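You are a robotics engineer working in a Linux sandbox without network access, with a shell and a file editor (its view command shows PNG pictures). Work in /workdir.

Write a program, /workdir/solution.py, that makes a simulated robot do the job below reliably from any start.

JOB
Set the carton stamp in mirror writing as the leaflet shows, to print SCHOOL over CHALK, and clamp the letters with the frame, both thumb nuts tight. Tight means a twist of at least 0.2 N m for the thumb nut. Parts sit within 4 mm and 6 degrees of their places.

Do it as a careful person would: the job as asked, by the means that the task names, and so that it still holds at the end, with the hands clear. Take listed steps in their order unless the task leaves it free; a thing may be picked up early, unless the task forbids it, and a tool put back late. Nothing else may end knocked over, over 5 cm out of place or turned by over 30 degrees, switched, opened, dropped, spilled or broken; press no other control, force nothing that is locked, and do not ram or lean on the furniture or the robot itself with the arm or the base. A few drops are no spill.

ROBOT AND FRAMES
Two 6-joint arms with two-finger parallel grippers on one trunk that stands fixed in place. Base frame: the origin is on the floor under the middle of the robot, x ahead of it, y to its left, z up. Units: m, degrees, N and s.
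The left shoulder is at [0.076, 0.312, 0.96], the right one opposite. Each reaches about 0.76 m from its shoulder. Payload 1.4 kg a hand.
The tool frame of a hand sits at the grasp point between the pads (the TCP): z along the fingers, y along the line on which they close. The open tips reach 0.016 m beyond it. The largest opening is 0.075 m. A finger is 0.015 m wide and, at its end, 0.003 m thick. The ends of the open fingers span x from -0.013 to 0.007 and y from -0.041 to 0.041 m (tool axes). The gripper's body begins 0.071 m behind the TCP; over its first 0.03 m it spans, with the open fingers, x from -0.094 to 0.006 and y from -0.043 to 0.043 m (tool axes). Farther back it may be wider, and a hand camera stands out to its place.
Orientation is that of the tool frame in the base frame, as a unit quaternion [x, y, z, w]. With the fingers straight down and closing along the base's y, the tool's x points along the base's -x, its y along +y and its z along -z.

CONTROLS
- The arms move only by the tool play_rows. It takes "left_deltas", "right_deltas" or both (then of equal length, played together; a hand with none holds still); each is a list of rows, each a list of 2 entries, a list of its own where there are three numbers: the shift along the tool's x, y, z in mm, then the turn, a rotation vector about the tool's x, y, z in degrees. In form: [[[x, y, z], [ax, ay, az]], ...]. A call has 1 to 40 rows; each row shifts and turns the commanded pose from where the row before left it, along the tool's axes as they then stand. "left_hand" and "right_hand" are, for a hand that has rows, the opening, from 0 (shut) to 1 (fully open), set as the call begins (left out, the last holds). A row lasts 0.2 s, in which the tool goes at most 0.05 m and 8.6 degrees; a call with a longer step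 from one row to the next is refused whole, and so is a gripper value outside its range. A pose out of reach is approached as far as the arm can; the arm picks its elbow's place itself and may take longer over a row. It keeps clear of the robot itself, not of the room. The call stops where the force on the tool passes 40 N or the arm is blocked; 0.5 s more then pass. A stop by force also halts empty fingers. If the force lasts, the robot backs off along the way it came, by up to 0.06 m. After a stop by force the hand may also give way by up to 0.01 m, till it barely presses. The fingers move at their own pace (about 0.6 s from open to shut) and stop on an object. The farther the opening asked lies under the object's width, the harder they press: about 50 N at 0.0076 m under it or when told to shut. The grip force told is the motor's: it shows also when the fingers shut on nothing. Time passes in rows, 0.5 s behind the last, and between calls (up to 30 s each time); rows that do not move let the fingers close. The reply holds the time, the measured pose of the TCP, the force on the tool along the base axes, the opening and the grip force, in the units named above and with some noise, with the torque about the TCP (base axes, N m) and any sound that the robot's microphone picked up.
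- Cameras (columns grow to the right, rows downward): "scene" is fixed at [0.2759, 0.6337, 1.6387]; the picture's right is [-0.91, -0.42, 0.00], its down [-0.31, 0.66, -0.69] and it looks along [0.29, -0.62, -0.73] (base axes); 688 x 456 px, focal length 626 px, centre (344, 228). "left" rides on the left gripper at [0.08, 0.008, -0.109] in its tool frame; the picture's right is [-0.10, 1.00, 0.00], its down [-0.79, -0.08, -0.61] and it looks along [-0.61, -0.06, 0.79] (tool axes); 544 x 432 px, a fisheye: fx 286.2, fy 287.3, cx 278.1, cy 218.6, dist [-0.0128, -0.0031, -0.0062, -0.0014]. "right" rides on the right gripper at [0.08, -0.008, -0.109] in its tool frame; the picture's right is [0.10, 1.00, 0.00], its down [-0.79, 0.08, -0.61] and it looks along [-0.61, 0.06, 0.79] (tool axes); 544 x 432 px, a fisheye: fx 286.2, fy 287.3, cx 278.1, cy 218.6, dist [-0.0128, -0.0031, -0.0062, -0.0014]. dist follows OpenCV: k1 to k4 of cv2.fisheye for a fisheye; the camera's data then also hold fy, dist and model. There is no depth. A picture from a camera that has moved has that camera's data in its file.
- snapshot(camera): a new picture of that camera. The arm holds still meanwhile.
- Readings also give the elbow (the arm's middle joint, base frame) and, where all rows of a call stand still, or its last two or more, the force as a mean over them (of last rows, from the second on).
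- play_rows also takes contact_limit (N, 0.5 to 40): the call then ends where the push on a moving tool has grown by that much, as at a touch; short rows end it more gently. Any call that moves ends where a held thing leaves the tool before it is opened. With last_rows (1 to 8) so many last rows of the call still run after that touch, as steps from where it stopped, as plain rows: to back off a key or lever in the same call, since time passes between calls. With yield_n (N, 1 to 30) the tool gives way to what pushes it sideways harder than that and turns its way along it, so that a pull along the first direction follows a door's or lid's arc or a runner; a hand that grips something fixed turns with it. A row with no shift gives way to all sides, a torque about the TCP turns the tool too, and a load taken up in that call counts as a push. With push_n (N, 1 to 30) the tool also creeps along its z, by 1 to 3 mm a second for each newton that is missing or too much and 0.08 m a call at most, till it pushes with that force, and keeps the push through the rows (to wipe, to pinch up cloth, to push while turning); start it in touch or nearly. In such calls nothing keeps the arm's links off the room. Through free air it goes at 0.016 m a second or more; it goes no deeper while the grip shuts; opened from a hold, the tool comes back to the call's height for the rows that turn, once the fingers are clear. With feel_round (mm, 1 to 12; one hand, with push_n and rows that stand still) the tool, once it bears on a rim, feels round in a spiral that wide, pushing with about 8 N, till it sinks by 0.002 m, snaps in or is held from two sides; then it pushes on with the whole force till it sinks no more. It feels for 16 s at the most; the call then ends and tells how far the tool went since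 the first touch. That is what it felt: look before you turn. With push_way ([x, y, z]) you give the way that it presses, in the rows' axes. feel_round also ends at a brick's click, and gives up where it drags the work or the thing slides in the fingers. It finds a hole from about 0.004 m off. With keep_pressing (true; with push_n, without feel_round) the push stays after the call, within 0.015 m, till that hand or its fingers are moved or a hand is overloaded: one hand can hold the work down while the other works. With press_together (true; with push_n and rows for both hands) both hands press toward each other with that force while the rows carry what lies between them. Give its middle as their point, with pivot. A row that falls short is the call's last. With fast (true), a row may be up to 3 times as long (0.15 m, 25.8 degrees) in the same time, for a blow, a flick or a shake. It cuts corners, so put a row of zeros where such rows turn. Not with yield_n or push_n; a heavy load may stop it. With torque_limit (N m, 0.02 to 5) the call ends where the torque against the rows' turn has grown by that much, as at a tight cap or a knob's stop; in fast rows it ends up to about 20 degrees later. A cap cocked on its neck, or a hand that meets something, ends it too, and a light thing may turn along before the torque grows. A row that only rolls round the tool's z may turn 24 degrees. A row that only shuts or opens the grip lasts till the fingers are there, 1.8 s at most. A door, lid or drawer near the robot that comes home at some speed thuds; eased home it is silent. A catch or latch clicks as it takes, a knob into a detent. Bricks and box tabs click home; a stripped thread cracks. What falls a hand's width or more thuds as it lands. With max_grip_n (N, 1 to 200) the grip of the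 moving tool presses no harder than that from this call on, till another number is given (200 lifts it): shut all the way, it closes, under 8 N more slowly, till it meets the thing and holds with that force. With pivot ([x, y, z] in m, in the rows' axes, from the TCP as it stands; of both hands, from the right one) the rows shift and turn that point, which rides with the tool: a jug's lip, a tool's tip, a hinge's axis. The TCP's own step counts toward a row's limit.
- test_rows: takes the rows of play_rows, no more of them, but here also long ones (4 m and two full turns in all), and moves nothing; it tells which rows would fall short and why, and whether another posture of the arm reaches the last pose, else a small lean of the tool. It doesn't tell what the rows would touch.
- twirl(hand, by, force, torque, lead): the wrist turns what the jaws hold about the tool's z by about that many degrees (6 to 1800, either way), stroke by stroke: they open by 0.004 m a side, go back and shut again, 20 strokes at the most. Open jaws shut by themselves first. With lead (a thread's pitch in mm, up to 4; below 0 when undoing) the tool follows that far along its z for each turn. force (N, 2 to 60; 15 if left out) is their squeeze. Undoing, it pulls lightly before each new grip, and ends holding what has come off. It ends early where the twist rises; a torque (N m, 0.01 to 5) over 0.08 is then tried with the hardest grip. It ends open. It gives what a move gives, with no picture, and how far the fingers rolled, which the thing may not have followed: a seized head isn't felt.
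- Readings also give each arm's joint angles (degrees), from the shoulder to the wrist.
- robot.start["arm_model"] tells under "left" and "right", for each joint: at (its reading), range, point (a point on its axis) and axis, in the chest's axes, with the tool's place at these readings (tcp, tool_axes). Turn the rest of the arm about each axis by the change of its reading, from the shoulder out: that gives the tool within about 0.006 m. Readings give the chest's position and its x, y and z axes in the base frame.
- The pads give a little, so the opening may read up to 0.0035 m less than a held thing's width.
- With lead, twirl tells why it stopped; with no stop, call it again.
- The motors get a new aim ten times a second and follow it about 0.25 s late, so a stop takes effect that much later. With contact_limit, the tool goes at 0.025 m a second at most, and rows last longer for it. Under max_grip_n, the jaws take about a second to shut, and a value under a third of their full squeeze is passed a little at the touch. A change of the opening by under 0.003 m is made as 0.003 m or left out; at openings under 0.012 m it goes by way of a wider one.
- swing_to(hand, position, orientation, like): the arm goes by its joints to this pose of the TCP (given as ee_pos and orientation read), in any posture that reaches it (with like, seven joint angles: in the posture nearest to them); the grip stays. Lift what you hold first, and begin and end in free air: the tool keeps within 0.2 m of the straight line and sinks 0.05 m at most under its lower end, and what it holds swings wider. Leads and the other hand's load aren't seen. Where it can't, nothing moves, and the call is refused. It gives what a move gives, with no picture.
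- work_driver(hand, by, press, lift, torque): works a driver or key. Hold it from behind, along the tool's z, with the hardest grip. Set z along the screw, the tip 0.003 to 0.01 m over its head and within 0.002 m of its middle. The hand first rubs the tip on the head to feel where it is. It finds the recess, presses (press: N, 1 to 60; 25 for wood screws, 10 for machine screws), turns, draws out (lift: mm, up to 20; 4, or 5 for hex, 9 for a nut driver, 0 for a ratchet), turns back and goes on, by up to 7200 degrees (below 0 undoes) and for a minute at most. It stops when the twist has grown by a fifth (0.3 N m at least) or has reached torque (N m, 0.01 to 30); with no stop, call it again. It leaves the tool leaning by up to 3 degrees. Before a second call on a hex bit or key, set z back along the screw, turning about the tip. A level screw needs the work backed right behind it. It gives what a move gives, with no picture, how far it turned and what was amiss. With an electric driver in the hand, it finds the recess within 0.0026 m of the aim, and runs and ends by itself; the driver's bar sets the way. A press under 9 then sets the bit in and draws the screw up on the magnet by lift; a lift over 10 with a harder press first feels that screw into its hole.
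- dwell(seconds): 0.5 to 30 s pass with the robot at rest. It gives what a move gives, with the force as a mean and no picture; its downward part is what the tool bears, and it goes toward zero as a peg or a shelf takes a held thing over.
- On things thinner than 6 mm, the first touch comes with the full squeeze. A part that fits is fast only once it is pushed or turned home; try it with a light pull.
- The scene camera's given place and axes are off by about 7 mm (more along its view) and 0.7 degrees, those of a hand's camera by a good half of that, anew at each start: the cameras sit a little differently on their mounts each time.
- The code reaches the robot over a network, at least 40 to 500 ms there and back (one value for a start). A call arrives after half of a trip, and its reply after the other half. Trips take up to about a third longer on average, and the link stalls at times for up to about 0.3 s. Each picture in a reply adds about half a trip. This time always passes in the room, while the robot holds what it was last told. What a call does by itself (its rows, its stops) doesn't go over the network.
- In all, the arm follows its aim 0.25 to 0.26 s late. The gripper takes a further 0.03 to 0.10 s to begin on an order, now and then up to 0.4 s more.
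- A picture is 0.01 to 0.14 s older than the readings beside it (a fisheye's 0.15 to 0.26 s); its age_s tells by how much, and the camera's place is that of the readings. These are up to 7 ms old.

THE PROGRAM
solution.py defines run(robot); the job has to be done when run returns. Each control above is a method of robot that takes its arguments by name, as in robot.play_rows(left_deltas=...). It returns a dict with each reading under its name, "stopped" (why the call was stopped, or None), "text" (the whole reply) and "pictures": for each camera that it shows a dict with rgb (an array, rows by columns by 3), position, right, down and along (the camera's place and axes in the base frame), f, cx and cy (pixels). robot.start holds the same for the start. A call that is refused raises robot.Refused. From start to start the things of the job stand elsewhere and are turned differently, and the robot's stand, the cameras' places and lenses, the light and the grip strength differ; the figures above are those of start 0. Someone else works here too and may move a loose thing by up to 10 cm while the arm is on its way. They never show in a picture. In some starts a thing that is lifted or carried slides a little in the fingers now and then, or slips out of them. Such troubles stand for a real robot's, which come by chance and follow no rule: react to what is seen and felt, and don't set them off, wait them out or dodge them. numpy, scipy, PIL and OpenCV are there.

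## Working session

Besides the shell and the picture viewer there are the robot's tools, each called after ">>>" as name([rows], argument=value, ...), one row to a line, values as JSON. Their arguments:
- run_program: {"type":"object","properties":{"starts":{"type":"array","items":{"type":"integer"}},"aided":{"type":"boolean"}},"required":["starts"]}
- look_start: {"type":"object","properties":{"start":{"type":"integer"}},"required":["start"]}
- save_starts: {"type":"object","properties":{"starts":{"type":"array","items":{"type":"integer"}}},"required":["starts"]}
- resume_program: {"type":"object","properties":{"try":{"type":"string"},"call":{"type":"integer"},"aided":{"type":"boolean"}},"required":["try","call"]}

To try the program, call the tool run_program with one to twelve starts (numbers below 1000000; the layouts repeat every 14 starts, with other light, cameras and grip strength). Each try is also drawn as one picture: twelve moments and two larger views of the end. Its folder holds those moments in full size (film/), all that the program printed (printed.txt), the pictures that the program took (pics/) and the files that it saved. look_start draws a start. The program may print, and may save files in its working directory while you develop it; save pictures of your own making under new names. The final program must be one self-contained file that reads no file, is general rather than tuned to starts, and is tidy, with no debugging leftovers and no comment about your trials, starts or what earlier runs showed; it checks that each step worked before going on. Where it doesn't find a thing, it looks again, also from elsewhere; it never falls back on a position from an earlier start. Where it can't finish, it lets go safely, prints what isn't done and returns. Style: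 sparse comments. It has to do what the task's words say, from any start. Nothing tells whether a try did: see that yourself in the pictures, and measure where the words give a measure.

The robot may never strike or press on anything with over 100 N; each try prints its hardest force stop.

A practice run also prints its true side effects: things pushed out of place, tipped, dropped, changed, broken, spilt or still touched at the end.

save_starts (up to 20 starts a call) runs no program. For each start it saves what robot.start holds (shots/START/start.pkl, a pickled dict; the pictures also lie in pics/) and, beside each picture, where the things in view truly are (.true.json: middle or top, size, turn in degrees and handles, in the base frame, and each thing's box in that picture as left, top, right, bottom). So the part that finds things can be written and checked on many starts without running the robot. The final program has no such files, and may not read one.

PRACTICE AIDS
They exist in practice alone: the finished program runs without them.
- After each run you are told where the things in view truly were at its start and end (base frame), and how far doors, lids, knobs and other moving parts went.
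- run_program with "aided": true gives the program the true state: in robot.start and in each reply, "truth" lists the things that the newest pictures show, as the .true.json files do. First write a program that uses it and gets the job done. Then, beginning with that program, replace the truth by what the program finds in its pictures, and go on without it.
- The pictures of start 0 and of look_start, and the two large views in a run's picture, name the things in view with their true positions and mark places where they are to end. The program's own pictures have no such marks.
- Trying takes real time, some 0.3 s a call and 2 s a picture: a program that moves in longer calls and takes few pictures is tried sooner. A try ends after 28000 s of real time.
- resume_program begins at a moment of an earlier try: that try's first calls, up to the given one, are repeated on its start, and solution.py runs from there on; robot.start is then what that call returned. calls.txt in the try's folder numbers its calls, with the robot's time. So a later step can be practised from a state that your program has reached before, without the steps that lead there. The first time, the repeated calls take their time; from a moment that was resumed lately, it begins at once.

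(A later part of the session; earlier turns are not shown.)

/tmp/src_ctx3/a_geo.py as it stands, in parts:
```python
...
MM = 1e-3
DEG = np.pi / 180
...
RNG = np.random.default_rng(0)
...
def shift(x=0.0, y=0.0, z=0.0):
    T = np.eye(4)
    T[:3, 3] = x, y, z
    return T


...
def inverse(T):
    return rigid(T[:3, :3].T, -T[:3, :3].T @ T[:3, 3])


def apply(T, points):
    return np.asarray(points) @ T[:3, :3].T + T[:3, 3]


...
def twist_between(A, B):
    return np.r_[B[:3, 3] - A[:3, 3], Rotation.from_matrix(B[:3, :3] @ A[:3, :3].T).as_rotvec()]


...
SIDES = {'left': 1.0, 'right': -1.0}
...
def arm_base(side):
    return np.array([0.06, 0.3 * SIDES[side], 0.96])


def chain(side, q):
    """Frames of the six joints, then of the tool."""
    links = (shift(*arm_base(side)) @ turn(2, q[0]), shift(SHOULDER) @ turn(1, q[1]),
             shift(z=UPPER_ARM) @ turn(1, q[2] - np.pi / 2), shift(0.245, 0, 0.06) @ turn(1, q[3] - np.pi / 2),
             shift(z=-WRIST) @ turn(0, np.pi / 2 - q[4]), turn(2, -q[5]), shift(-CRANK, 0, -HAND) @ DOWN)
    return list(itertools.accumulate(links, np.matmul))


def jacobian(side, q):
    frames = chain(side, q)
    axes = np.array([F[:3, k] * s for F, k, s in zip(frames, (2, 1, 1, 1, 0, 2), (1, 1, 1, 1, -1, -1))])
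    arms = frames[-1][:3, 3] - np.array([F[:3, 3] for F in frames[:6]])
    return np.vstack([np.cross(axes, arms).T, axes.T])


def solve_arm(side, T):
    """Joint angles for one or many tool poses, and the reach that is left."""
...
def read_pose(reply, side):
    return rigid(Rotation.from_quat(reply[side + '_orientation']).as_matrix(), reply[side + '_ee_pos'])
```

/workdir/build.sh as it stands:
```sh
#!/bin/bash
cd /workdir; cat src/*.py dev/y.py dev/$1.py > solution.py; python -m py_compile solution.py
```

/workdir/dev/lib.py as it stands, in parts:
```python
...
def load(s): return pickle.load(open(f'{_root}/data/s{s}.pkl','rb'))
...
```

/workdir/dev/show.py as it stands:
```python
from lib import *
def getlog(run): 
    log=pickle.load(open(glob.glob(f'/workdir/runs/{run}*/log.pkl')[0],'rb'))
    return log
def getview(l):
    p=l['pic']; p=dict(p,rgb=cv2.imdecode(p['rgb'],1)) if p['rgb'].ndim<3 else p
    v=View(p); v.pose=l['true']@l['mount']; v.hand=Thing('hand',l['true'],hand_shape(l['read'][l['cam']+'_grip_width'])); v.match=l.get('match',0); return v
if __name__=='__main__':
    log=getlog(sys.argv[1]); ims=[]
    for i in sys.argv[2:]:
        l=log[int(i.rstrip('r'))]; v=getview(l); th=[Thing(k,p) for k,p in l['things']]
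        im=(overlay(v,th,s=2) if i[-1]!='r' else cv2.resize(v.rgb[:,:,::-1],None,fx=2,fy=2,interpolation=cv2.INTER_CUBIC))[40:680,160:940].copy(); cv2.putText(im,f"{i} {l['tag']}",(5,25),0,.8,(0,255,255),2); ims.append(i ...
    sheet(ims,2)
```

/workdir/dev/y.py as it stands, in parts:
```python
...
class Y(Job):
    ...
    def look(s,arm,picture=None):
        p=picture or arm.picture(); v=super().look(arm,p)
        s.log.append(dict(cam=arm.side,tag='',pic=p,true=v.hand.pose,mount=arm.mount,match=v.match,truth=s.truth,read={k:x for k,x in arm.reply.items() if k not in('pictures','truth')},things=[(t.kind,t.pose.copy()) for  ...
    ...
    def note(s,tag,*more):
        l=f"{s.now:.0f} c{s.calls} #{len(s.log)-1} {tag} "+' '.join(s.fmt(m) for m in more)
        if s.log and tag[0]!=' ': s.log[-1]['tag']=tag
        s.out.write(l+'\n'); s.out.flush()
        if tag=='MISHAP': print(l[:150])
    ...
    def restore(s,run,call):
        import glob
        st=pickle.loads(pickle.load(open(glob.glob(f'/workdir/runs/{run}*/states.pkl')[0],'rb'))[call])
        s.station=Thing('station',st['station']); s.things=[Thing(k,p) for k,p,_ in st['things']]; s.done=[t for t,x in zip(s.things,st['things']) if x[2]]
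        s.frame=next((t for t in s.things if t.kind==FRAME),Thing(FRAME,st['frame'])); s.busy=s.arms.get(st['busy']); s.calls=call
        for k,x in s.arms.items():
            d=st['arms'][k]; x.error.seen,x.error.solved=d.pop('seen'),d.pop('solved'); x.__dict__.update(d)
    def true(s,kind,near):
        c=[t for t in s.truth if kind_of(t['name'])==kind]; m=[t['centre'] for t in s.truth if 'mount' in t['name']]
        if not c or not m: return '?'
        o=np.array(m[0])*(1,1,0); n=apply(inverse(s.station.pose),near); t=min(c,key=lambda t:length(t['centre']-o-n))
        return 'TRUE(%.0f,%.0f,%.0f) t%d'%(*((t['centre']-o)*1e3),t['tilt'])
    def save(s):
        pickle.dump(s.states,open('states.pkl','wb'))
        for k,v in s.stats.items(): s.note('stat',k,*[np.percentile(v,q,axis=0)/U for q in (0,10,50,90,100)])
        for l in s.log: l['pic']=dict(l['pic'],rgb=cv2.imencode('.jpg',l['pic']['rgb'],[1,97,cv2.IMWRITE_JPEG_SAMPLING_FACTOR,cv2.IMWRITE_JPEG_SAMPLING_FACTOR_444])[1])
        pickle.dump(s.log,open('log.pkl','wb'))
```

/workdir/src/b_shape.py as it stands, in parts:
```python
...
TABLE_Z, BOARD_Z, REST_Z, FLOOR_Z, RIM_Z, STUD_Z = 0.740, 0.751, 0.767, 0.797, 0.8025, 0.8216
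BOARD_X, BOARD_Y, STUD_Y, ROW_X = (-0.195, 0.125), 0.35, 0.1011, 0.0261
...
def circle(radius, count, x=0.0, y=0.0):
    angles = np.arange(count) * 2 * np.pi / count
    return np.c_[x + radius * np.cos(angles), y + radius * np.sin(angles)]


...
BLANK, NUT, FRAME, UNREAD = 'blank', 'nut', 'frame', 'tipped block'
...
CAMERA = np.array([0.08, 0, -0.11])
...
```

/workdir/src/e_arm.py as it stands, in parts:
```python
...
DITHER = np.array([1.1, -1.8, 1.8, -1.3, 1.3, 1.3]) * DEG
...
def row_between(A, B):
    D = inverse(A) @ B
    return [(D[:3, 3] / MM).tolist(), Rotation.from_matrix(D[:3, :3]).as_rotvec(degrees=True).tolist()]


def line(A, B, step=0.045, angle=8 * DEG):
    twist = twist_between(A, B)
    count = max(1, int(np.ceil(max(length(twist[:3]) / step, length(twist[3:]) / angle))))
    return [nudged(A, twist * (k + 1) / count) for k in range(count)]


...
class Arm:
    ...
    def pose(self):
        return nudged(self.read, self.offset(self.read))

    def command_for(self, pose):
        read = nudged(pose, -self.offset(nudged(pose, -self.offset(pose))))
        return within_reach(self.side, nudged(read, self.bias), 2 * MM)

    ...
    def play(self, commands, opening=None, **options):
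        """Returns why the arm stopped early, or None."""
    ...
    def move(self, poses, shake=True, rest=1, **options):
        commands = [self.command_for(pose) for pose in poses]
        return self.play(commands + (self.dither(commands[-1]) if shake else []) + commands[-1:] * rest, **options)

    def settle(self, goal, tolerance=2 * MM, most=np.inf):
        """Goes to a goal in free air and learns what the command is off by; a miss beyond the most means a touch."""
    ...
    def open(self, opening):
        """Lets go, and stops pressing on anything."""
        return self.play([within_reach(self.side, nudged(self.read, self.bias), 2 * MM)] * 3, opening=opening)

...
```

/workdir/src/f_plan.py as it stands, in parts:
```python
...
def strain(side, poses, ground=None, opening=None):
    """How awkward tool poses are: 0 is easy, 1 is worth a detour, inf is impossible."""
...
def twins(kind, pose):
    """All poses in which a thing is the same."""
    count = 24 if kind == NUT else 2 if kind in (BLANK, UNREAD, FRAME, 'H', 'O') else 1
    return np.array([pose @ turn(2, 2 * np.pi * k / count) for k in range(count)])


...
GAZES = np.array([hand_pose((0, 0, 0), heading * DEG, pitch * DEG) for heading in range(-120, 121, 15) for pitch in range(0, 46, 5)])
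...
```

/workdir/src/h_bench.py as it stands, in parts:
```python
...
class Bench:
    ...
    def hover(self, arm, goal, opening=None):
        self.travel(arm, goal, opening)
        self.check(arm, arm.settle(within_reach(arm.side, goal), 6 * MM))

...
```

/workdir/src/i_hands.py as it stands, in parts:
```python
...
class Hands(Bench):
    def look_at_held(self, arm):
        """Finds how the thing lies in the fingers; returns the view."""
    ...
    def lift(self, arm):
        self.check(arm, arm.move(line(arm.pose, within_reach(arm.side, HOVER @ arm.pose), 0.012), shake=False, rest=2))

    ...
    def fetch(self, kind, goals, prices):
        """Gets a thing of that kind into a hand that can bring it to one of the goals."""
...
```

```bash
cd /workdir && cat > dev/q.py <<'E'
from show import *
log=getlog('022_start3')
for a,b in ((3,7),(13,17)):
    l,m=log[a],log[b]; side=l['cam']; r0,r1=read_pose(l['read'],side),read_pose(m['read'],side)
    q=solve_arm(side,r0)[0]; J=jacobian(side,q)
    print(side,'q',q/DEG,'dq',(solve_arm(side,r1)[0]-q)/DEG)
    for K in ([80,80,80,10,10,10],[80,80,80,40,10,10],[80,80,80,20,10,10]):
        C=J/np.array(K)@J.T; v=C[:,2]; print(K,'mm/N',v[:3]*1e3,'deg/N',v[3:]/DEG,'dq/N',(J.T[:,2]/K)/DEG)
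    print('dither',(J@DITHER)*np.repeat([1e3,1/DEG],3))
    dq=solve_arm(side,r1)[0]-solve_arm(side,shift(z=-.012)@r0)[0]; print('deflection',dq/DEG, 'per torque',dq/J.T[:,2])
E
cd dev && OMP_NUM_THREADS=1 python q.py | cut -c1-260
```

```text
left q [-23.26  49.23  68.9   33.89  93.33   8.49] dq [ 0.14 -0.55  1.65 -2.44  0.21 -0.08]
[80, 80, 80, 10, 10, 10] mm/N [ 3.39 -1.5   5.19] deg/N [-0.42 -0.94 -0.01] dq/N [-0.   -0.37 -0.23 -0.43  0.02  0.  ]
[80, 80, 80, 40, 10, 10] mm/N [ 2.19 -0.99  4.77] deg/N [-0.29 -0.64 -0.01] dq/N [-0.   -0.37 -0.23 -0.11  0.02  0.  ]
[80, 80, 80, 20, 10, 10] mm/N [ 2.59 -1.16  4.91] deg/N [-0.33 -0.74 -0.01] dq/N [-0.   -0.37 -0.23 -0.21  0.02  0.  ]
dither [ 3.03  6.92  8.05 -1.04 -1.05 -0.66]
deflection [ 0.14 -1.39  0.35 -0.31  0.21 -0.08] per torque [ -inf  0.05 -0.02  0.07  1.32 -1.79]
right q [19.79 41.53 80.9  26.77 89.91  3.35] dq [-0.08  0.03  1.44 -3.52 -0.44  0.08]
[80, 80, 80, 10, 10, 10] mm/N [3.66 1.37 5.16] deg/N [ 0.38 -1.01  0.  ] dq/N [ 0.   -0.36 -0.23 -0.49 -0.01  0.01]
[80, 80, 80, 40, 10, 10] mm/N [2.28 0.87 4.61] deg/N [ 0.26 -0.66  0.  ] dq/N [ 0.   -0.36 -0.23 -0.12 -0.01  0.01]
[80, 80, 80, 20, 10, 10] mm/N [2.74 1.04 4.8 ] deg/N [ 0.3  -0.78  0.  ] dq/N [ 0.   -0.36 -0.23 -0.24 -0.01  0.01]
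dither [-3.36  6.43  7.41  0.02 -1.37 -0.68]
deflection [-0.08 -0.92  0.2  -1.33 -0.44  0.08] per torque [ -inf  0.03 -0.01  0.27  3.13  1.04]/workdir/dev/q.py:10: RuntimeWarning: divide by zero encountered in divide
  dq=solve_arm(side,r1)[0]-solve_arm(side,shift(z=-.012)@r0)[0]; print('deflection',dq/DEG, 'per torque',dq/J.T[:,2])
```

```bash
cd /workdir && cat > dev/e20.py <<'E'
STIFF=np.array([80,80,80,12,10,10.])
def pressed(arm,command,force,shake=0):
    q=solve_arm(arm.side,command)[0]
    back=inverse(chain(arm.side,q)[-1])@command
    return chain(arm.side,q-jacobian(arm.side,q)[2]*force/STIFF+DITHER*shake)[-1]@back
def run(robot):
    j=Y(robot)
    try:
        j.restore('021_start3',348)
        for end in (1,-1):
            top = j.station.pose @ shift(0, end * STUD_Y, STUD_Z)
            arm, target = j.fetch(NUT, twins(NUT, top), np.zeros(24))
            nut = arm.held
            hand=lambda x,y,h: shift(x*MM,y*MM,h * MM) @ target @ inverse(arm.grip)
            j.hover(arm, hand(0,0,25)); j.look_at_held(arm)
            for k,(F,amp,mode) in enumerate([(1.5,.7,'s'),(1.5,1,'p'),(3,.7,'s'),(1.5,1.0,'s'),(1.5,.4,'s')]*2):
                if k: arm.move(line(arm.pose,shift(z=.015)@arm.pose,.005),shake=False)
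                arm.settle(hand(0,0,10)); j.look_at_held(arm)
                arm.settle(hand(0,0,5),most=8*MM)
                aim=np.zeros(2); out=[]
                for n,r in enumerate((0.0,0.8,1.6,2.4,1.2,2.0,0.6,2.8)):
                    if mode=='s':
                        cs=[pressed(arm,arm.command_for(hand(*(aim+p),0)),F,amp*(-1)**i) for i,p in enumerate(circle(r,12))]
                        cs+=[pressed(arm,arm.command_for(hand(*aim,0)),F,amp*(-1)**i*(1-i/3)) for i in range(4)]
                    else:
                        p=aim+r*.5*np.array([np.cos(n*2.4),np.sin(n*2.4)])
                        cs=[pressed(arm,arm.command_for(hand(*p,4)),0,1)]*2+[pressed(arm,arm.command_for(hand(*p,0)),F*min(1,i/4),(-1)**i*(1-i/9)) for i in range(10)]
                    st=arm.play(cs); miss=twist_between(target,arm.pose@arm.grip)*1e3
                    out.append('(%.1f,%.1f,%.1f)'%tuple(miss[:3]))
                    if miss[2]<-2.5 or st: break
                    aim-=0.6*miss[:2]
                j.look_at_held(arm)
                j.note('trial',F,amp,mode,n+1,*out,'seen',twist_between(target,arm.pose@arm.grip),j.true(NUT,top[:3,3]))
            nut.pose = arm.pose @ arm.grip; arm.held=None
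            arm.open(arm.opening+.02); j.look(arm); j.note('open',j.true(NUT,top[:3,3]))
            j.lift(arm); j.look(arm); j.note('lifted',j.true(NUT,top[:3,3])); j.done.append(nut)
    except Exception: print(traceback.format_exc()[-900:])
    finally: j.save()
E
./build.sh e20
```

```text
(no output)
```

>>> resume_program(try="021_start3", call=348, aided=true)

```text
start 3: the program ran to its end; ended at 1270 s after 201 calls; force stops 0; side effects: none; picture: runs/024_start3/film.png
truly, at the start (base frame, m): letter s block middle [0.588, -0.271, 0.766], turned -8.0 degrees; letter c block middle [0.532, 0.303, 0.766], turned -7.0 degrees; letter h block middle [0.651, -0.189, 0.766], turned 48.0 degrees; letter o block middle [0.487, 0.32, 0.766], turned 27.0 degrees; letter o block middle [0.408, -0.201, 0.766], turned 9.0 degrees; letter l block middle [0.447, 0.201, 0.766], turned -86.0 degrees; letter c block middle [0.631, 0.225, 0.766], turned -159.0 degrees; letter h block middle [0.637, -0.261, 0.766], turned -20.0 degrees; letter a block middle [0.566, -0.362, 0.766], turned 38.0 degrees; letter l block middle [0.517, 0.37, 0.755], turned -21.0 degrees; letter k block middle [0.606, 0.313, 0.766], turned 96.0 degrees; blank block middle [0.483, 0.252, 0.764], turned 82.0 degrees; clamp frame middle [0.42, -0.02, 0.771], turned -90.0 degrees; thumb nut middle [0.473, 0.368, 0.747], turned 19.0 degrees; thumb nut middle [0.406, -0.353, 0.758], turned 58.0 degrees; letter e block middle [0.49, -0.26, 0.766], turned -90.0 degrees
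truly, at the end (base frame, m): letter s block middle [0.58, -0.072, 0.812], turned -90.0 degrees; letter c block middle [0.529, -0.071, 0.812], turned -90.0 degrees; letter h block middle [0.58, -0.032, 0.812], turned 90.0 degrees; letter o block middle [0.58, 0.008, 0.812], turned -90.0 degrees; letter o block middle [0.58, -0.012, 0.812], turned 90.0 degrees; letter l block middle [0.58, 0.028, 0.812], turned -90.0 degrees; letter c block middle [0.58, -0.052, 0.812], turned -90.0 degrees; letter h block middle [0.529, -0.051, 0.812], turned 90.0 degrees; letter a block middle [0.529, -0.031, 0.812], turned -90.0 degrees; letter l block middle [0.529, -0.011, 0.812], turned -90.0 degrees; letter k block middle [0.529, 0.008, 0.812], turned -90.0 degrees; blank block middle [0.529, 0.028, 0.81], turned -90.0 degrees; clamp frame middle [0.554, -0.022, 0.807], turned -90.0 degrees; thumb nut middle [0.555, 0.08, 0.824], turned -8.0 degrees; thumb nut middle [0.554, -0.122, 0.824], turned 37.0 degrees; carton stamp mount middle [0.555, -0.021, 0.787], turned -90.0 degrees
```

```bash
cd /workdir && grep -v " held " runs/024_start3/notes.txt | cut -c1-300
```

```text
0 c348 #-1 plan nut m0.00 e0 (-82,389,749) y-0 t0 left True 0.05
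835 c352 #0 pick nut m0.79 e26 (-82,389,748) y90 t1 [0.8 -0.8 -0.7 -0.1 0.9 0.9] 0.56
840 c354 #0 shut 23.00 [-0.8 -1.2 0.4 -0.0 0.2 0.2]
860 c364 #3 trial 1.50 0.70 s 1 (-2.6,0.5,-3.4) seen [-1.6 1.2 -3.6 -0.0 -0.3 0.2] TRUE(0,101,824) t0
877 c373 #5 trial 1.50 1 p 1 (-1.9,1.2,-3.9) seen [-1.6 1.6 -3.7 0.2 -0.5 0.2] TRUE(-1,101,824) t0
890 c380 #7 trial 3 0.70 s 1 (-2.2,1.5,-4.3) seen [-2.3 2.2 -3.5 0.3 0.1 0.1] TRUE(-1,101,824) t0
901 c386 #9 trial 1.50 1.00 s 1 (-1.1,1.2,-4.1) seen [-1.8 2.2 -3.4 0.4 0.8 0.4] TRUE(-1,101,824) t0
939 c399 #11 trial 1.50 0.40 s 8 (-0.1,0.1,2.0) (0.3,0.0,1.8) (0.5,1.2,1.8) (0.3,0.0,2.0) (0.3,-0.5,2.0) (-0.1,0.5,2.0) (0.0,0.4,1.9) (-0.5,-0.4,1.8) seen [0.5 -0.9 1.6 0.1 -0.5 0.1] TRUE(1,99,830) t1
950 c405 #13 trial 1.50 0.70 s 1 (-1.2,1.6,-4.0) seen [-1.3 1.9 -3.8 0.1 0.4 0.2] TRUE(-1,101,824) t0
967 c414 #15 trial 1.50 1 p 2 (-1.6,2.2,-1.5) (-1.0,1.9,-3.7) seen [-1.8 2.3 -3.4 0.3 0.2 0.0] TRUE(-1,101,824) t0
980 c421 #17 trial 3 0.70 s 1 (-2.0,1.8,-4.1) seen [-2.1 2.6 -3.5 0.3 0.1 0.2] TRUE(-1,101,824) t0
1025 c437 #19 trial 1.50 1.00 s 8 (1.0,1.4,1.6) (1.2,0.5,1.7) (1.4,-1.0,1.3) (0.0,-0.6,1.3) (0.4,0.5,1.5) (-0.2,0.7,1.6) (0.1,0.6,1.5) (-0.7,-1.2,1.7) seen [-0.5 -1.1 2.0 0.1 0.5 0.2] TRUE(1,98,830) t0
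1041 c445 #21 trial 1.50 0.40 s 1 (-2.1,1.8,-3.5) seen [-1.8 2.5 -3.6 -0.0 0.5 0.0] TRUE(-1,101,824) t0
1042 c447 #22 open TRUE(-1,101,824) t0
1045 c449 #23 lifted TRUE(-1,101,824) t0
1045 c449 #23 plan nut m0.00 e0 (-149,-333,759) y0 t0 right True 0.03
1055 c453 #24 pick nut m0.76 e24 (-149,-333,758) y135 t0 [0.4 0.1 -0.7 0.2 -0.2 0.2] 0.77
1063 c456 #24 shut 24.30 [0.4 0.3 0.8 -0.0 -0.2 0.2]
1105 c471 #27 trial 1.50 0.70 s 8 (-0.0,2.1,-0.5) (-0.4,-0.9,-0.7) (0.8,1.1,-0.5) (-0.1,-0.0,-0.6) (0.2,-0.7,-1.0) (-1.6,0.6,-0.6) (-0.4,0.3,-0.9) (2.0,0.4,-0.7) seen [1.4 -0.1 -0.1 0.0 -0.5 0.0] TRUE(0,-103,830) t0
1126 c481 #29 trial 1.50 1 p 4 (0.1,0.7,-0.4) (-1.9,1.1,0.1) (0.9,0.6,-1.6) (0.7,1.1,-2.5) seen [-0.3 1.1 -1.9 1.3 -0.8 0.3] TRUE(0,-101,827) t1
1144 c489 #31 trial 3 0.70 s 3 (-3.0,-1.5,0.9) (-2.0,-0.4,0.8) (-1.3,0.2,-4.4) seen [0.3 0.9 -4.9 0.0 -0.3 0.4] TRUE(0,-101,824) t0
1156 c495 #33 trial 1.50 1.00 s 1 (-0.7,-0.2,-4.7) seen [-1.4 0.8 -4.2 0.2 0.0 0.6] TRUE(-1,-101,824) t0
1185 c506 #35 trial 1.50 0.40 s 6 (-2.6,-0.3,0.8) (-1.0,-0.9,1.0) (-1.0,-0.7,1.0) (1.1,0.1,0.9) (-1.5,1.1,-1.8) (-0.3,0.2,-4.2) seen [-1.6 0.6 -3.7 -0.1 0.2 0.1] TRUE(0,-101,824) t0
1199 c513 #37 trial 1.50 0.70 s 1 (-1.4,-0.5,-3.9) seen [-0.7 1.0 -4.2 1.3 -1.7 0.0] TRUE(-1,-101,824) t0
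1217 c522 #39 trial 1.50 1 p 3 (-1.9,1.1,0.4) (0.4,-1.1,0.6) (-0.7,0.7,-2.6) seen [-1.3 1.0 -2.3 0.2 0.0 0.1] TRUE(-1,-101,826) t0
1240 c532 #41 trial 3 0.70 s 3 (-3.3,-0.1,0.5) (-2.0,-0.6,0.3) (-0.4,-0.1,-4.5) seen [-1.2 0.8 -3.9 -0.2 0.5 0.3] TRUE(0,-101,824) t0
1251 c538 #43 trial 1.50 1.00 s 1 (-0.5,-0.0,-4.4) seen [0.1 0.5 -4.4 0.7 -1.3 0.2] TRUE(0,-101,824) t0
1266 c545 #45 trial 1.50 0.40 s 2 (-1.1,-0.2,0.6) (0.1,0.9,-4.8) seen [0.6 1.5 -4.8 -0.5 -0.3 -0.1] TRUE(0,-101,824) t0
1268 c547 #46 open TRUE(-1,-101,824) t0
1270 c549 #47 lifted TRUE(-1,-101,824) t0
1270 c549 #47 stat travel [-3.9 -3.0 1.6 -0.4 -1.1 -0.5] [-2.3 -1.4 1.9 -0.2 -1.1 -0.5] [1.6 1.1 5.1 0.3 -0.5 0.1] [3.8 2.6 8.2 0.8 -0.2 0.6] [3.8 3.1 8.5 1.2 -0.2 0.8]
```

```bash
cd /workdir && grep -h ">>" runs/021_start*/notes.txt | cut -c1-260 | sort -k5 | awk '{$1="";$2="";print}' | cut -c1-230 | head -40
```

```text
  #146 >> left hand out of reach, approached as far as the arm can: row 19 (row 19: the arm would meet the robot's body; short by 0.013 m and 2.0 degrees)
  #125 >> left hand out of reach, approached as far as the arm can: row 20 (row 20: the arm would meet the robot's body; short by 0.018 m and 3.0 degrees)
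  #171 >> left hand out of reach, approached as far as the arm can: row 21 (row 21: the arm would meet the robot's body; short by 0.033 m and 6.0 degrees)
  #139 >> right hand out of reach, approached as far as the arm can: row 13 (row 13: the arm would meet the robot's body; short by 0.003 m and 3.0 degrees)
  #177 >> right hand out of reach, approached as far as the arm can: row 13 (row 13: the arm would meet the robot's body; short by 0.003 m and 3.0 degrees)
  #229 >> right hand out of reach, approached as far as the arm can: row 13 (row 13: the arm would meet the robot's body; short by 0.004 m and 4.0 degrees)
  #188 >> right hand out of reach, approached as far as the arm can: row 15 (row 15: the arm would meet the robot's body; short by 0.005 m and 0.0 degrees)
  #203 >> right hand out of reach, approached as far as the arm can: row 24 (row 24: the arm would meet the robot's body; short by 0.007 m and 0.0 degrees)
  #120 >> stopped in row 7 (left hand): the torque grew by the amount asked; the commanded pose is now the measured one
```

```bash
cd /workdir && grep -B7 -A12 "MISHAP the O does not sit" runs/021_start3/notes.txt | cut -c1-170; grep -B5 -A7 -E "MISHAP the (O has slid|A is not)" runs/021_start8/notes.txt | cut -c1-170
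```

```text
308 c126 #40 sits O m0.61 e21 (26,11,811) y-1 t0 [-0.1 0.5 -0.4 0.4 -0.2 -0.4] 0.69
308 c126 #40 plan O m0.74 e116 (-68,341,766) y117 t1 left True 0.25
319 c130 #41 pick O m0.64 e30 (-67,341,766) y118 t1 [1.2 0.5 -0.7 0.9 0.0 1.0] 0.85
324 c132 #41 shut 25.00 [-0.3 1.2 0.3 -0.1 -0.0 -0.0]
334 c135 #42 held O m0.53 e16 (32,36,848) y-0 t9 [-0.5 -0.2 1.1 0.4 0.4 -0.3] 0.69
345 c140 #42 home [-0.9 -3.9 3.1 -0.2 -1.0 0.2]
348 c143 #43 sits O m0.59 e27 (23,30,815) y2 t12 [-6.1 -0.5 4.1 -1.7 11.7 2.8] 0.69
348 c143 #43 MISHAP the O does not sit in its place
361 c150 #46 inspect O m0.67 e99 (23,29,815) y1 t12
361 c150 #46 found O m0.67 e99 (23,29,815) y1 t12
361 c150 #46 plan O m0.67 e99 (23,29,815) y1 t12 left False 2.06
381 c153 #47 pick O m0.56 e20 (23,30,815) y1 t12 [-0.2 0.3 0.4 -0.8 0.3 -0.1] 0.62
390 c157 #47 shut 25.30 [-1.1 0.6 -2.0 -0.3 0.1 -0.2]
400 c161 #48 held O m0.55 e17 (-68,151,804) y40 t7 [-3.5 1.7 0.8 -3.4 -4.1 4.1] 0.47
420 c171 #52 inspect O m0.65 e96 (-66,149,765) y-138 t1
420 c171 #52 found O m0.65 e96 (-66,149,765) y-138 t1
420 c171 #52 plan O m0.65 e96 (-66,149,765) y-138 t1 left True 0.25
428 c174 #53 pick O m0.72 e39 (-66,150,766) y42 t1 [-0.5 1.0 0.9 -0.4 0.1 -0.6] 0.67
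433 c176 #53 shut 25.00 [0.5 -1.3 1.1 -0.0 -0.3 -0.3]
439 c179 #54 held O m0.48 e11 (31,38,853) y-1 t10 [2.0 -0.2 1.3 0.2 2.0 0.1] 0.72
423 c168 #55 sits O m0.60 e19 (26,9,812) y0 t1 [0.5 -0.5 0.1 0.4 -1.3 0.2] 0.69
423 c168 #55 plan O m0.71 e127 (-114,287,766) y163 t0 left True 0.40
437 c172 #56 pick O m0.64 e30 (-114,287,766) y164 t1 [-0.0 0.5 0.0 1.1 -0.1 0.5] 0.83
443 c174 #56 shut 25.20 [-0.1 -0.1 -0.8 -0.1 -0.1 0.1]
454 c178 #57 held O m0.60 e20 (29,36,855) y0 t20 [1.6 0.3 0.6 -0.6 14.6 0.3] 0.71
454 c178 #57 MISHAP the O has slid in the fingers
463 c182 #58 held O m0.72 e33 (5,240,797) y80 t1 [-0.2 -0.1 0.4 0.0 0.2 -0.4] 0.52
482 c192 #62 inspect O m0.69 e108 (5,240,766) y80 t0
482 c192 #62 found O m0.69 e108 (5,240,766) y80 t0
482 c192 #62 plan O m0.69 e108 (5,240,766) y80 t0 left True 0.38
487 c195 #63 pick O m0.71 e39 (6,240,766) y80 t1 [0.3 -0.1 -0.3 -0.3 -0.6 -0.1] 0.74
492 c197 #63 shut 25.20 [1.1 -0.5 0.5 -0.1 -0.1 0.0]
500 c200 #64 held O m0.52 e15 (27,39,858) y0 t13 [0.4 0.1 0.6 -0.1 -1.6 0.1] 0.72
--
605 c248 #73 held H m0.60 e26 (-24,-24,858) y1 t10 [0.2 0.1 0.6 -0.4 0.3 -0.8] 0.79
614 c252 #73 home [-0.2 -0.7 0.1 0.5 -1.2 0.2]
617 c255 #74 sits H m0.59 e23 (-27,-30,812) y1 t2 [-1.7 0.2 0.7 1.2 2.0 1.0] 0.77
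617 c255 #74 plan A m0.67 e99 (-103,-371,761) y-52 t19 right True 0.20
624 c258 #75 pick A m0.17 e-25 (-110,-379,759) y-59 t18 [-6.8 -7.7 -1.1 -0.6 -0.1 -6.9] 0.61
624 c258 #75 MISHAP the A is not where it was
640 c265 #78 inspect A m0.47 e28 (-114,-379,751) y-52 t91
640 c265 #78 found A m0.47 e28 (-114,-379,751) y-52 t91
640 c265 #78 plan A m0.47 e28 (-114,-379,751) y-52 t91 right False 1.92
658 c268 #79 pick A m0.56 e23 (-114,-379,751) y-52 t90 [-0.5 -0.2 -0.0 -1.0 0.8 -0.1] 0.43
664 c270 #79 shut 25.50 [0.1 1.5 1.0 0.1 -0.2 0.2]
675 c273 #80 held A m0.62 e27 (-158,-225,799) y179 t11 [10.8 -0.5 13.9 3.1 10.2 3.7] 0.71
681 c277 #81 found A m0.69 e31 (-161,-246,765) y-179 t1
```

```bash
cd /workdir && cat > dev/e21.py <<'E'
def run(robot):
    out=[]
    for side in SIDES:
        here=read_pose(robot.start,side); n=0
        while n<260:
            p=np.array([RNG.uniform(.24,.46),RNG.uniform(-.15,.5)*SIDES[side],0.76])
            T=shift(*p)@GAZES[RNG.integers(len(GAZES))]@shift(z=-RNG.choice([0.,.08,.15]))@shift(z=0)
            T=shift(z=RNG.choice([0,0,.04,.08]))@T
            if not np.isfinite(strain(side,T[None])[0]): continue
            n+=1
            try: t=robot.test_rows(**{side+'_deltas':[row_between(here,T)]})['text']
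            except robot.Refused as e: t='REF '+str(e)
            out.append((side,T,t))
    pickle.dump(out,open('body.pkl','wb'))
    print(collections.Counter(t[:50] for *_,t in out).most_common(4))
E
./build.sh e21
```

```text
(no output)
```

>>> resume_program(try="021_start3", call=2)

```text
start 3: the program ran to its end; ended at 34 s after 520 calls; force stops 0; side effects: none; picture: runs/025_start3/film.png
truly, at the start (base frame, m): letter s block middle [0.588, -0.271, 0.766], turned -8.0 degrees; letter c block middle [0.532, 0.303, 0.766], turned -7.0 degrees; letter h block middle [0.651, -0.189, 0.766], turned 48.0 degrees; letter o block middle [0.487, 0.32, 0.766], turned 27.0 degrees; letter o block middle [0.408, -0.201, 0.766], turned 9.0 degrees; letter l block middle [0.447, 0.201, 0.766], turned -86.0 degrees; letter c block middle [0.631, 0.225, 0.766], turned -159.0 degrees; letter h block middle [0.637, -0.261, 0.766], turned -20.0 degrees; letter a block middle [0.566, -0.362, 0.766], turned 38.0 degrees; letter l block middle [0.517, 0.37, 0.755], turned -21.0 degrees; letter k block middle [0.606, 0.313, 0.766], turned 96.0 degrees; blank block middle [0.483, 0.252, 0.764], turned 82.0 degrees; clamp frame middle [0.42, -0.02, 0.771], turned -90.0 degrees; thumb nut middle [0.473, 0.368, 0.747], turned 19.0 degrees; thumb nut middle [0.406, -0.353, 0.758], turned 58.0 degrees; letter e block middle [0.49, -0.26, 0.766], turned -90.0 degrees
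truly, at the end (base frame, m): letter s block middle [0.588, -0.271, 0.766], turned -8.0 degrees; letter c block middle [0.532, 0.303, 0.766], turned -7.0 degrees; letter h block middle [0.651, -0.189, 0.766], turned 48.0 degrees; letter o block middle [0.487, 0.32, 0.766], turned 27.0 degrees; letter o block middle [0.408, -0.201, 0.766], turned 9.0 degrees; letter l block middle [0.447, 0.201, 0.766], turned -86.0 degrees; letter c block middle [0.631, 0.225, 0.766], turned -159.0 degrees; letter h block middle [0.637, -0.261, 0.766], turned -20.0 degrees; letter a block middle [0.566, -0.362, 0.766], turned 38.0 degrees; letter l block middle [0.517, 0.37, 0.755], turned -21.0 degrees; letter k block middle [0.606, 0.313, 0.766], turned 96.0 degrees; blank block middle [0.483, 0.252, 0.764], turned 82.0 degrees; clamp frame middle [0.42, -0.02, 0.771], turned -90.0 degrees; thumb nut middle [0.473, 0.368, 0.747], turned 19.0 degrees; thumb nut middle [0.406, -0.353, 0.758], turned 58.0 degrees; letter e block middle [0.49, -0.26, 0.766], turned -90.0 degrees
[('every row is in reach', 492), ('left hand would fall short: row 1 (row 1: the arm ', 17), ('right hand would fall short: row 1 (row 1: the arm', 11)]
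```

```bash
cd /workdir && cat > dev/q.py <<'E'
from lib import *
out=pickle.load(open('/workdir/runs/025_start3/body.pkl','rb'))
rows=[]
for side,T,t in out:
    q=solve_arm(side,T)[0]; F=chain(side,q); b=arm_base(side)
    w=F[4][:3,3]; back=apply(T,(-0.044,0,-0.2)); 
    rows.append((t[:5]!='every',np.hypot(*(w-b)[:2]),np.hypot(*(F[3][:3,3]-b)[:2]),w[0],w[1]*SIDES[side],w[2],*(q/DEG),apply(T,CAMERA)[0],np.hypot(*(apply(T,CAMERA)-b)[:2]),t[45:110]))
for r in sorted(rows,key=lambda r:r[1])[:70]: print(int(r[0]),np.array(r[1:6]).round(3)*1e3,np.array(r[6:12]).round(0),round(r[13]*1e3),r[-1][-40:] if r[0] else '')
print([round(r[1],3) for r in rows if r[0]])
E
cd dev && OMP_NUM_THREADS=1 python q.py | cut -c1-260
```

```text
1 [   9.   42.   68.  301. 1095.] [ -8. -82. 148.  71.  74. -17.] 40 t's body; short by 0.053 m and 13.0 degr
1 [  68.   66.   79.  235. 1015.] [-73. -50. 163.  66.  45. -88.] 82 's body; short by 0.131 m and 26.0 degre
1 [  93.   62.  153.  290. 1056.] [ -6. -53. 156.  52.  73. -32.] 55 's body; short by 0.071 m and 16.0 degre
0 [ 119.   89.  135.  393. 1044.] [-51. -43. 156.  43.  64. -45.] 93 
1 [ 121.   71.  138.  207. 1095.] [-50. -50. 149.  37.  76. -15.] 78 's body; short by 0.089 m and 17.0 degre
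1 [ 122.   81.  166.  238. 1027.] [-30. -44. 162.  28.  98.  12.] 58 's body; short by 0.075 m and 15.0 degre
0 [ 132.  127.  181.  248. 1096.] [-23. -33. 140.  70.  60. -82.] 146 
0 [ 132.  116.  166.  379. 1096.] [ 37. -36. 141.  62. 117.  64.] 124 
0 [ 132.  108.  174.  234. 1124.] [-30. -38. 136.  63.  60. -55.] 114 
1 [ 141.  117.  201.  302. 1046.] [  1. -34. 152.  42.  85. -13.] 53 's body; short by 0.053 m and 7.0 degree
1 [ 142.  106.  192.  246. 1056.] [-22. -38. 153.  35.  86.  -6.] 65 's body; short by 0.063 m and 10.0 degre
1 [149. 138. 208. 287. 977.] [ -5. -16. 160.  28.  51. -77.] 150 's body; short by 0.007 m and 3.0 degree
0 [ 150.  126.  190.  375. 1001.] [-30. -25. 159.  26.  60. -55.] 131 
1 [154. 138. 190. 218. 909.] [ 32.   9. 167.  -8. 134.  72.] 151 t's body; short by 0.072 m and 17.0 degr
1 [155. 119. 215. 302. 966.] [ -1. -17. 167.   1.  82. -14.] 81 t's body; short by 0.012 m and 2.0 degre
1 [160. 123. 205. 231. 995.] [ 25. -23. 162.  12.  88.  -4.] 82 t's body; short by 0.053 m and 8.0 degre
0 [ 161.  123.  215.  342. 1124.] [ 15. -34. 136.  47.  73. -25.] 107 
0 [ 161.  131.  193.  392. 1001.] [ 35. -23. 159.  20. 116.  44.] 128 
1 [165. 118. 214. 239. 977.] [ 22. -18. 166.  -8.  85.  -6.] 107 t's body; short by 0.016 m and 3.0 degre
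0 [ 167.  115.  226.  284. 1055.] [ -5. -34. 154.  15.  86.  -4.] 119 
0 [ 167.  167.  205.  384. 1031.] [-30. -18. 147.  51.  50. -90.] 177 
0 [ 171.  146.  227.  265. 1082.] [-12. -28. 141.  47.  74. -39.] 120 
0 [ 171.  140.  174.  428. 1044.] [-48. -26. 150.  32.  65. -43.] 136 
0 [ 172.  134.  232.  299. 1067.] [  0. -30. 147.  32. 107.  26.] 118 
0 [172. 143. 225. 249. 995.] [ 17. -18. 158.  17.  70. -39.] 126 
1 [173. 131. 233. 296. 921.] [  1.   7. 168. -30.  82. -11.] 107 t's body; short by 0.056 m and 7.0 degre
0 [ 173.  160.  224.  244. 1157.] [-19. -25. 122.  73.  79. -48.] 131 
0 [174. 161. 215. 380. 995.] [-27. -14. 154.  30.  62. -70.] 168 
0 [ 175.  139.  231.  340. 1056.] [ 13. -28. 148.  30.  97.  11.] 100 
0 [ 177.  144.  230.  348. 1044.] [-16. -25. 149.  29. 114.  39.] 136 
0 [ 181.  195.  184.  168. 1084.] [ -47.  -15.  132.   75.   57. -110.] 211 
1 [ 182.  163.  231.  239. 1049.] [-20. -21. 145.  42.  93.  10.] 80 's body; short by 0.013 m and 2.0 degree
0 [ 183.  180.  243.  298. 1090.] [  1. -19. 133.  64. 100.  75.] 190 
1 [184. 196. 202. 183. 949.] [ 40.   5. 151.  33. 134. 104.] 198 t's body; short by 0.039 m and 11.0 degr
0 [ 184.  138.  242.  330. 1015.] [ -9. -21. 157.   5. 114.  27.] 148 
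0 [ 185.  159.  171.  447. 1015.] [-53. -17. 152.  25.  49. -60.] 172 
1 [186. 137. 239. 250. 965.] [ 16.  -8. 164. -17. 111.  23.] 146 t's body; short by 0.02 m and 4.0 degree
0 [ 191.  155.  241.  241. 1005.] [-18. -16. 154.  13. 126.  47.] 169 
0 [ 191.  191.  251.  312. 1006.] [ -4.  -8. 146.  42.  90.  86.] 221 
0 [ 192.  155.  251.  320. 1056.] [  6. -23. 146.  27.  93.   5.] 113 
0 [ 193.  170.  241.  233. 1011.] [ 20. -14. 150.  26.  82. -23.] 112 
0 [ 194.  155.  222.  194. 1057.] [-33. -23. 146.  25. 115.  35.] 155 
1 [194. 155. 181. 148. 989.] [-51. -12. 157.   3.  56. -42.] 168 's body; short by 0.012 m and 2.0 degree
0 [ 196.  161.  208.  428. 1044.] [ 41. -20. 147.  25. 112.  35.] 150 
0 [ 196.  148.  225.  405. 1031.] [-33. -21. 153.   8.  88.  -2.] 137 
0 [196. 154. 256. 310. 987.] [ -3. -11. 158.  -2.  88.  -2.] 127 
1 [197. 160. 217. 182. 926.] [-37.   8. 162. -20.  87.  -6.] 118 's body; short by 0.064 m and 7.0 degree
0 [197. 175. 257. 310. 929.] [  3.   8. 158.  -3. 108.  45.] 153 
0 [ 198.  168.  192.  448. 1002.] [-48. -12. 152.  16.  82. -17.] 117 
0 [ 199.  168.  256.  334. 1075.] [-10. -21. 140.  36. 107.  31.] 142 
0 [ 199.  187.  224.  414. 1077.] [-35. -17. 135.  52.  79. -49.] 154 
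0 [ 199.  199.  245.  375. 1076.] [-22. -14. 133.  61.  90.  98.] 249 
0 [ 203.  208.  149.  118. 1015.] [-64.  -6. 141.  48.  45. -96.] 212 
0 [ 206.  177.  195.  144. 1065.] [-49. -18. 140.  35.  82. -17.] 126 
0 [ 207.  205.  264.  337. 1011.] [ 10.  -6. 143.  42. 110.  85.] 222 
0 [ 207.  186.  267.  316. 1027.] [  4. -12. 144.  31. 121.  60.] 188 
0 [208. 202. 267. 314. 931.] [ -4.  11. 151.  14.  81. -64.] 188 
0 [ 208.  158.  265.  266. 1095.] [ -9. -24. 140.  22.  73. -18.] 165 
0 [ 208.  202.  268.  316. 1010.] [ -4.  -6. 143.  38.  92.  26.] 113 
0 [ 208.  225.  206.  449. 1071.] [ 46.  -8. 130.  71. 128. 110.] 231 
0 [ 209.  183.  204.  450. 1072.] [-46. -17. 137.  40.  90.  -1.] 111 
0 [ 209.  197.  267.  270. 1117.] [  8. -16. 125.  62.  78. -51.] 166 
0 [ 212.  209.  270.  332. 1105.] [ -9. -13. 126.  65.  65. -83.] 221 
0 [ 216.  197.  274.  270. 1117.] [  8. -16. 126.  56.  92.   8.] 113 
0 [ 217.  191.  274.  332. 1006.] [ -8.  -8. 147.  21.  92.   6.] 120 
0 [218. 174. 278. 306. 989.] [  2.  -6. 153.  -3.  61. -34.] 186 
0 [ 219.  213.  255.  398. 1010.] [ 27.  -4. 141.  38.  81. -63.] 196 
0 [219. 218. 217. 452. 995.] [-44.  -0. 142.  38.  60. -89.] 231 
1 [221. 193. 273. 357. 929.] [ 15.  11. 154.  -7. 102.  28.] 151 's body; short by 0.029 m and 3.0 degree
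0 [ 222.  218.  259.  202. 1124.] [-26. -12. 120.  69.  55. -86.] 228 
[np.float64(0.149), np.float64(0.197), np.float64(0.141), np.float64(0.338), np.float64(0.481), np.float64(0.068), np.float64(0.121), np.float64(0.347), np.float64(0.377), np.float64(0.122), np.float64(0.093), np.float64(0.393), np.float64(0.142), np.float64(0
```

```bash
cd /workdir && cat >> dev/q.py <<'E'
print('----')
for (side,T,t),r in zip(out,rows):
    if r[0] and r[1]>0.2: print(side,np.array(r[1:6]).round(3)*1e3,np.array(r[6:12]).round(0),(T[:3,3]*1e3).round(),t[45:130])
R=np.array([r[:14] for r in rows],float); near=R[:,1]<.3
for e in (140,145,148,150):
  for c in (0.09,0.1,0.12):
    ex=(R[:,8]>e)|(R[:,13]<c); print(e,c,'excluded',ex.sum(),'bad left',((R[:,0]>0)&~ex&near).sum())
E
cd dev && OMP_NUM_THREADS=1 python q.py | sed -n '/----/,$p' | cut -c1-260
```

```text
----
left [338. 356. 218.   1. 956.] [ -62.   32.  111.   52.   52. -112.] [270.  53. 800.]  arm would meet the robot's body; short by 0.05 m and 7.0 degrees; no clear posture r
left [ 481.  483.  170. -168.  987.] [-77.  55.  61.  66.  55. -92.] [ 227. -153.  826.]  arm would meet the robot's body; short by 0.003 m and 0.0 degrees; no clear posture 
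left [347. 327. 229.  -3. 926.] [-61.  32. 120.  13.  64. -57.] [274.  -3. 760.]  arm would meet the robot's body; short by 0.087 m and 5.0 degrees; no clear posture 
left [377. 342. 211. -46. 926.] [-66.  35. 116.   1.  80. -19.] [243. -77. 760.]  arm would meet the robot's body; short by 0.1 m and 10.0 degrees; no clear posture r
left [393. 361. 231. -54. 966.] [-64.  32. 109.  14.  74. -31.] [270. -76. 800.]  arm would meet the robot's body; short by 0.029 m and 2.0 degrees; no clear posture 
left [221. 193. 273. 357. 929.] [ 15.  11. 154.  -7. 102.  28.] [303. 349. 760.]  arm would meet the robot's body; short by 0.029 m and 3.0 degrees; another posture o
left [237. 224. 228. 132. 921.] [-45.  17. 147.   6.  56. -72.] [279. 162. 760.]  arm would meet the robot's body; short by 0.073 m and 10.0 degrees; no clear posture
right [ 474.  487.  223. -145.  989.] [ 70.  56.  58.  75. 134. 104.] [298. 102. 840.] e arm would meet the robot's body; short by 0.012 m and 1.0 degrees; no clear posture
right [299. 295. 234.  58. 929.] [ 54.  26. 128.  23. 115.  84.] [261. -73. 760.] e arm would meet the robot's body; short by 0.061 m and 5.0 degrees; no clear posture
right [320. 317. 260.  50. 932.] [ 51.  29. 123.  26. 105.  81.] [260. -50. 760.] e arm would meet the robot's body; short by 0.032 m and 2.0 degrees; no clear posture
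140 0.09 excluded 82 bad left 1
140 0.1 excluded 82 bad left 1
140 0.12 excluded 86 bad left 1
145 0.09 excluded 63 bad left 1
145 0.1 excluded 63 bad left 1
145 0.12 excluded 68 bad left 1
148 0.09 excluded 48 bad left 2
148 0.1 excluded 48 bad left 2
148 0.12 excluded 55 bad left 2
150 0.09 excluded 39 bad left 2
150 0.1 excluded 40 bad left 2
150 0.12 excluded 48 bad left 2
```

```bash
cd /workdir && sed -i 's/RNG.uniform(.24,.46),RNG.uniform(-.15,.5)/RNG.uniform(.28,.38),RNG.uniform(-.2,.5)/; s/n<260/n<450/; s/if not np.isfinite(strain(side,T\[None\])\[0\]): continue/if not np.isfinite(strain(side,T[None])[0]) or solve_arm(side,T)[0][2]>150*DEG: continue/; s/RNG.choice(\[0.,.08,.15\])/RNG.choice([0.,0,0,.08,.15])/' dev/e21.py && ./build.sh e21
```

```text
(no output)
```

>>> resume_program(try="021_start3", call=2)

```text
start 3: the program ran to its end; ended at 56 s after 900 calls; force stops 0; side effects: none; picture: runs/026_start3/film.png
truly, at the start (base frame, m): letter s block middle [0.588, -0.271, 0.766], turned -8.0 degrees; letter c block middle [0.532, 0.303, 0.766], turned -7.0 degrees; letter h block middle [0.651, -0.189, 0.766], turned 48.0 degrees; letter o block middle [0.487, 0.32, 0.766], turned 27.0 degrees; letter o block middle [0.408, -0.201, 0.766], turned 9.0 degrees; letter l block middle [0.447, 0.201, 0.766], turned -86.0 degrees; letter c block middle [0.631, 0.225, 0.766], turned -159.0 degrees; letter h block middle [0.637, -0.261, 0.766], turned -20.0 degrees; letter a block middle [0.566, -0.362, 0.766], turned 38.0 degrees; letter l block middle [0.517, 0.37, 0.755], turned -21.0 degrees; letter k block middle [0.606, 0.313, 0.766], turned 96.0 degrees; blank block middle [0.483, 0.252, 0.764], turned 82.0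 degrees; clamp frame middle [0.42, -0.02, 0.771], turned -90.0 degrees; thumb nut middle [0.473, 0.368, 0.747], turned 19.0 degrees; thumb nut middle [0.406, -0.353, 0.758], turned 58.0 degrees; letter e block middle [0.49, -0.26, 0.766], turned -90.0 degrees
truly, at the end (base frame, m): letter s block middle [0.588, -0.271, 0.766], turned -8.0 degrees; letter c block middle [0.532, 0.303, 0.766], turned -7.0 degrees; letter h block middle [0.651, -0.189, 0.766], turned 48.0 degrees; letter o block middle [0.487, 0.32, 0.766], turned 27.0 degrees; letter o block middle [0.408, -0.201, 0.766], turned 9.0 degrees; letter l block middle [0.447, 0.201, 0.766], turned -86.0 degrees; letter c block middle [0.631, 0.225, 0.766], turned -159.0 degrees; letter h block middle [0.637, -0.261, 0.766], turned -20.0 degrees; letter a block middle [0.566, -0.362, 0.766], turned 38.0 degrees; letter l block middle [0.517, 0.37, 0.755], turned -21.0 degrees; letter k block middle [0.606, 0.313, 0.766], turned 96.0 degrees; blank block middle [0.483, 0.252, 0.764], turned 82.0 degrees; clamp frame middle [0.42, -0.02, 0.771], turned -90.0 degrees; thumb nut middle [0.473, 0.368, 0.747], turned 19.0 degrees; thumb nut middle [0.406, -0.353, 0.758], turned 58.0 degrees; letter e block middle [0.49, -0.26, 0.766], turned -90.0 degrees
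[('every row is in reach', 888), ('left hand would fall short: row 1 (row 1: the arm ', 8), ('right hand would fall short: row 1 (row 1: the arm', 4)]
```

```bash
cd /workdir && cat > dev/q.py <<'E'
from lib import *
out=pickle.load(open('/workdir/runs/026_start3/body.pkl','rb'))+pickle.load(open('/workdir/runs/025_start3/body.pkl','rb'))
rows=[]
for side,T,t in out:
    q=solve_arm(side,T)[0]; F=chain(side,q); b=arm_base(side); s=np.array([1,SIDES[side],1])*1e3
    rows.append((t[:5]!='every',q[2]/DEG,F[4][:3,3]*s,apply(T,CAMERA)*s,T[:3,3]*s,q/DEG,t[t.find('short by'):][:16]))
for r in sorted(rows,key=lambda r:r[2][0]):
    if r[0] and r[1]<146: print('wrist',r[2].round(),'cam',r[3].round(),'tcp',r[4].round(),r[5].round(),r[6])
for e in (140,143,146):
  for cx in (0.14,.16,.18,.2):
    ex=[r[1]>e or r[3][0]<cx*1e3 for r in rows]; print(e,cx,sum(ex),sum(r[0] and not x for r,x in zip(rows,ex)))
E
cd dev && OMP_NUM_THREADS=1 python q.py | cut -c1-260
```

```text
wrist [ 170. -168.  987.] cam [ 103. -186.  870.] tcp [ 227. -153.  826.] [-77.  55.  61.  66.  55. -92.] short by 0.003 m
wrist [181. -74. 965.] cam [135. -87. 838.] tcp [265. -52. 817.] [-72.  36. 100.  41.  45. -86.] short by 0.059 m
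wrist [191. 120. 965.] cam [149.  96. 838.] tcp [265. 164. 817.] [-54.   5. 146.  23.  45. -82.] short by 0.037 m
wrist [211. -46. 926.] cam [155.  11. 815.] tcp [243. -77. 760.] [-66.  35. 116.   1.  80. -19.] short by 0.1 m a
wrist [218.   1. 956.] cam [177. -40. 833.] tcp [270.  53. 800.] [ -62.   32.  111.   52.   52. -112.] short by 0.05 m 
wrist [223.  -4. 956.] cam [166.  11. 833.] tcp [293. -23. 800.] [ 62.  25. 124.   1. 118.  39.] short by 0.059 m
wrist [ 223. -145.  989.] cam [ 181. -169.  861.] tcp [ 298. -102.  840.] [ 70.  56.  58.  75. 134. 104.] short by 0.012 m
wrist [224. 125. 977.] cam [167. 110. 854.] tcp [294. 144. 821.] [ 47.   3. 146.  10. 125.  55.] short by 0.018 m
wrist [229.  -3. 926.] cam [149.  -3. 815.] tcp [274.  -3. 760.] [-61.  32. 120.  13.  64. -57.] short by 0.087 m
wrist [231. -54. 966.] cam [162. -14. 855.] tcp [270. -76. 800.] [-64.  32. 109.  14.  74. -31.] short by 0.029 m
wrist [ 231.  239. 1049.] cam [140. 291. 963.] tcp [231. 238. 877.] [-20. -21. 145.  42.  93.  10.] short by 0.013 m
wrist [234.  58. 929.] cam [158.  13. 826.] tcp [261.  73. 760.] [ 54.  26. 128.  23. 115.  84.] short by 0.061 m
wrist [237. 139. 916.] cam [196.  97. 793.] tcp [289. 190. 760.] [-42.  20. 144.  14.  50. -87.] short by 0.072 m
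wrist [246. 106. 921.] cam [186.  72. 804.] tcp [298. 136. 760.] [-46.  22. 139.  10.  56. -73.] short by 0.068 m
wrist [250. -42. 926.] cam [171. -42. 815.] tcp [295. -42. 760.] [-61.  39. 107.  18.  64. -57.] short by 0.086 m
wrist [252.  27. 921.] cam [185.   9. 804.] tcp [309.  42. 760.] [ 55.  31. 123.  13. 123.  66.] short by 0.079 m
wrist [259. 142. 926.] cam [190. 103. 815.] tcp [298. 165. 760.] [-38.  18. 143.   7.  62. -65.] short by 0.051 m
wrist [260.  50. 932.] cam [169.  -3. 846.] tcp [260.  50. 760.] [ 51.  29. 123.  26. 105.  81.] short by 0.032 m
wrist [264.  39. 929.] cam [178.  62. 826.] tcp [293.  31. 760.] [ 52.  28. 126.   6. 105.  34.] short by 0.051 m
140 0.14 210 12
140 0.16 228 9
140 0.18 280 3
140 0.2 330 0
143 0.14 173 12
143 0.16 193 9
143 0.18 247 3
143 0.2 304 0
146 0.14 137 16
146 0.16 158 12
146 0.18 217 5
146 0.2 280 0
```

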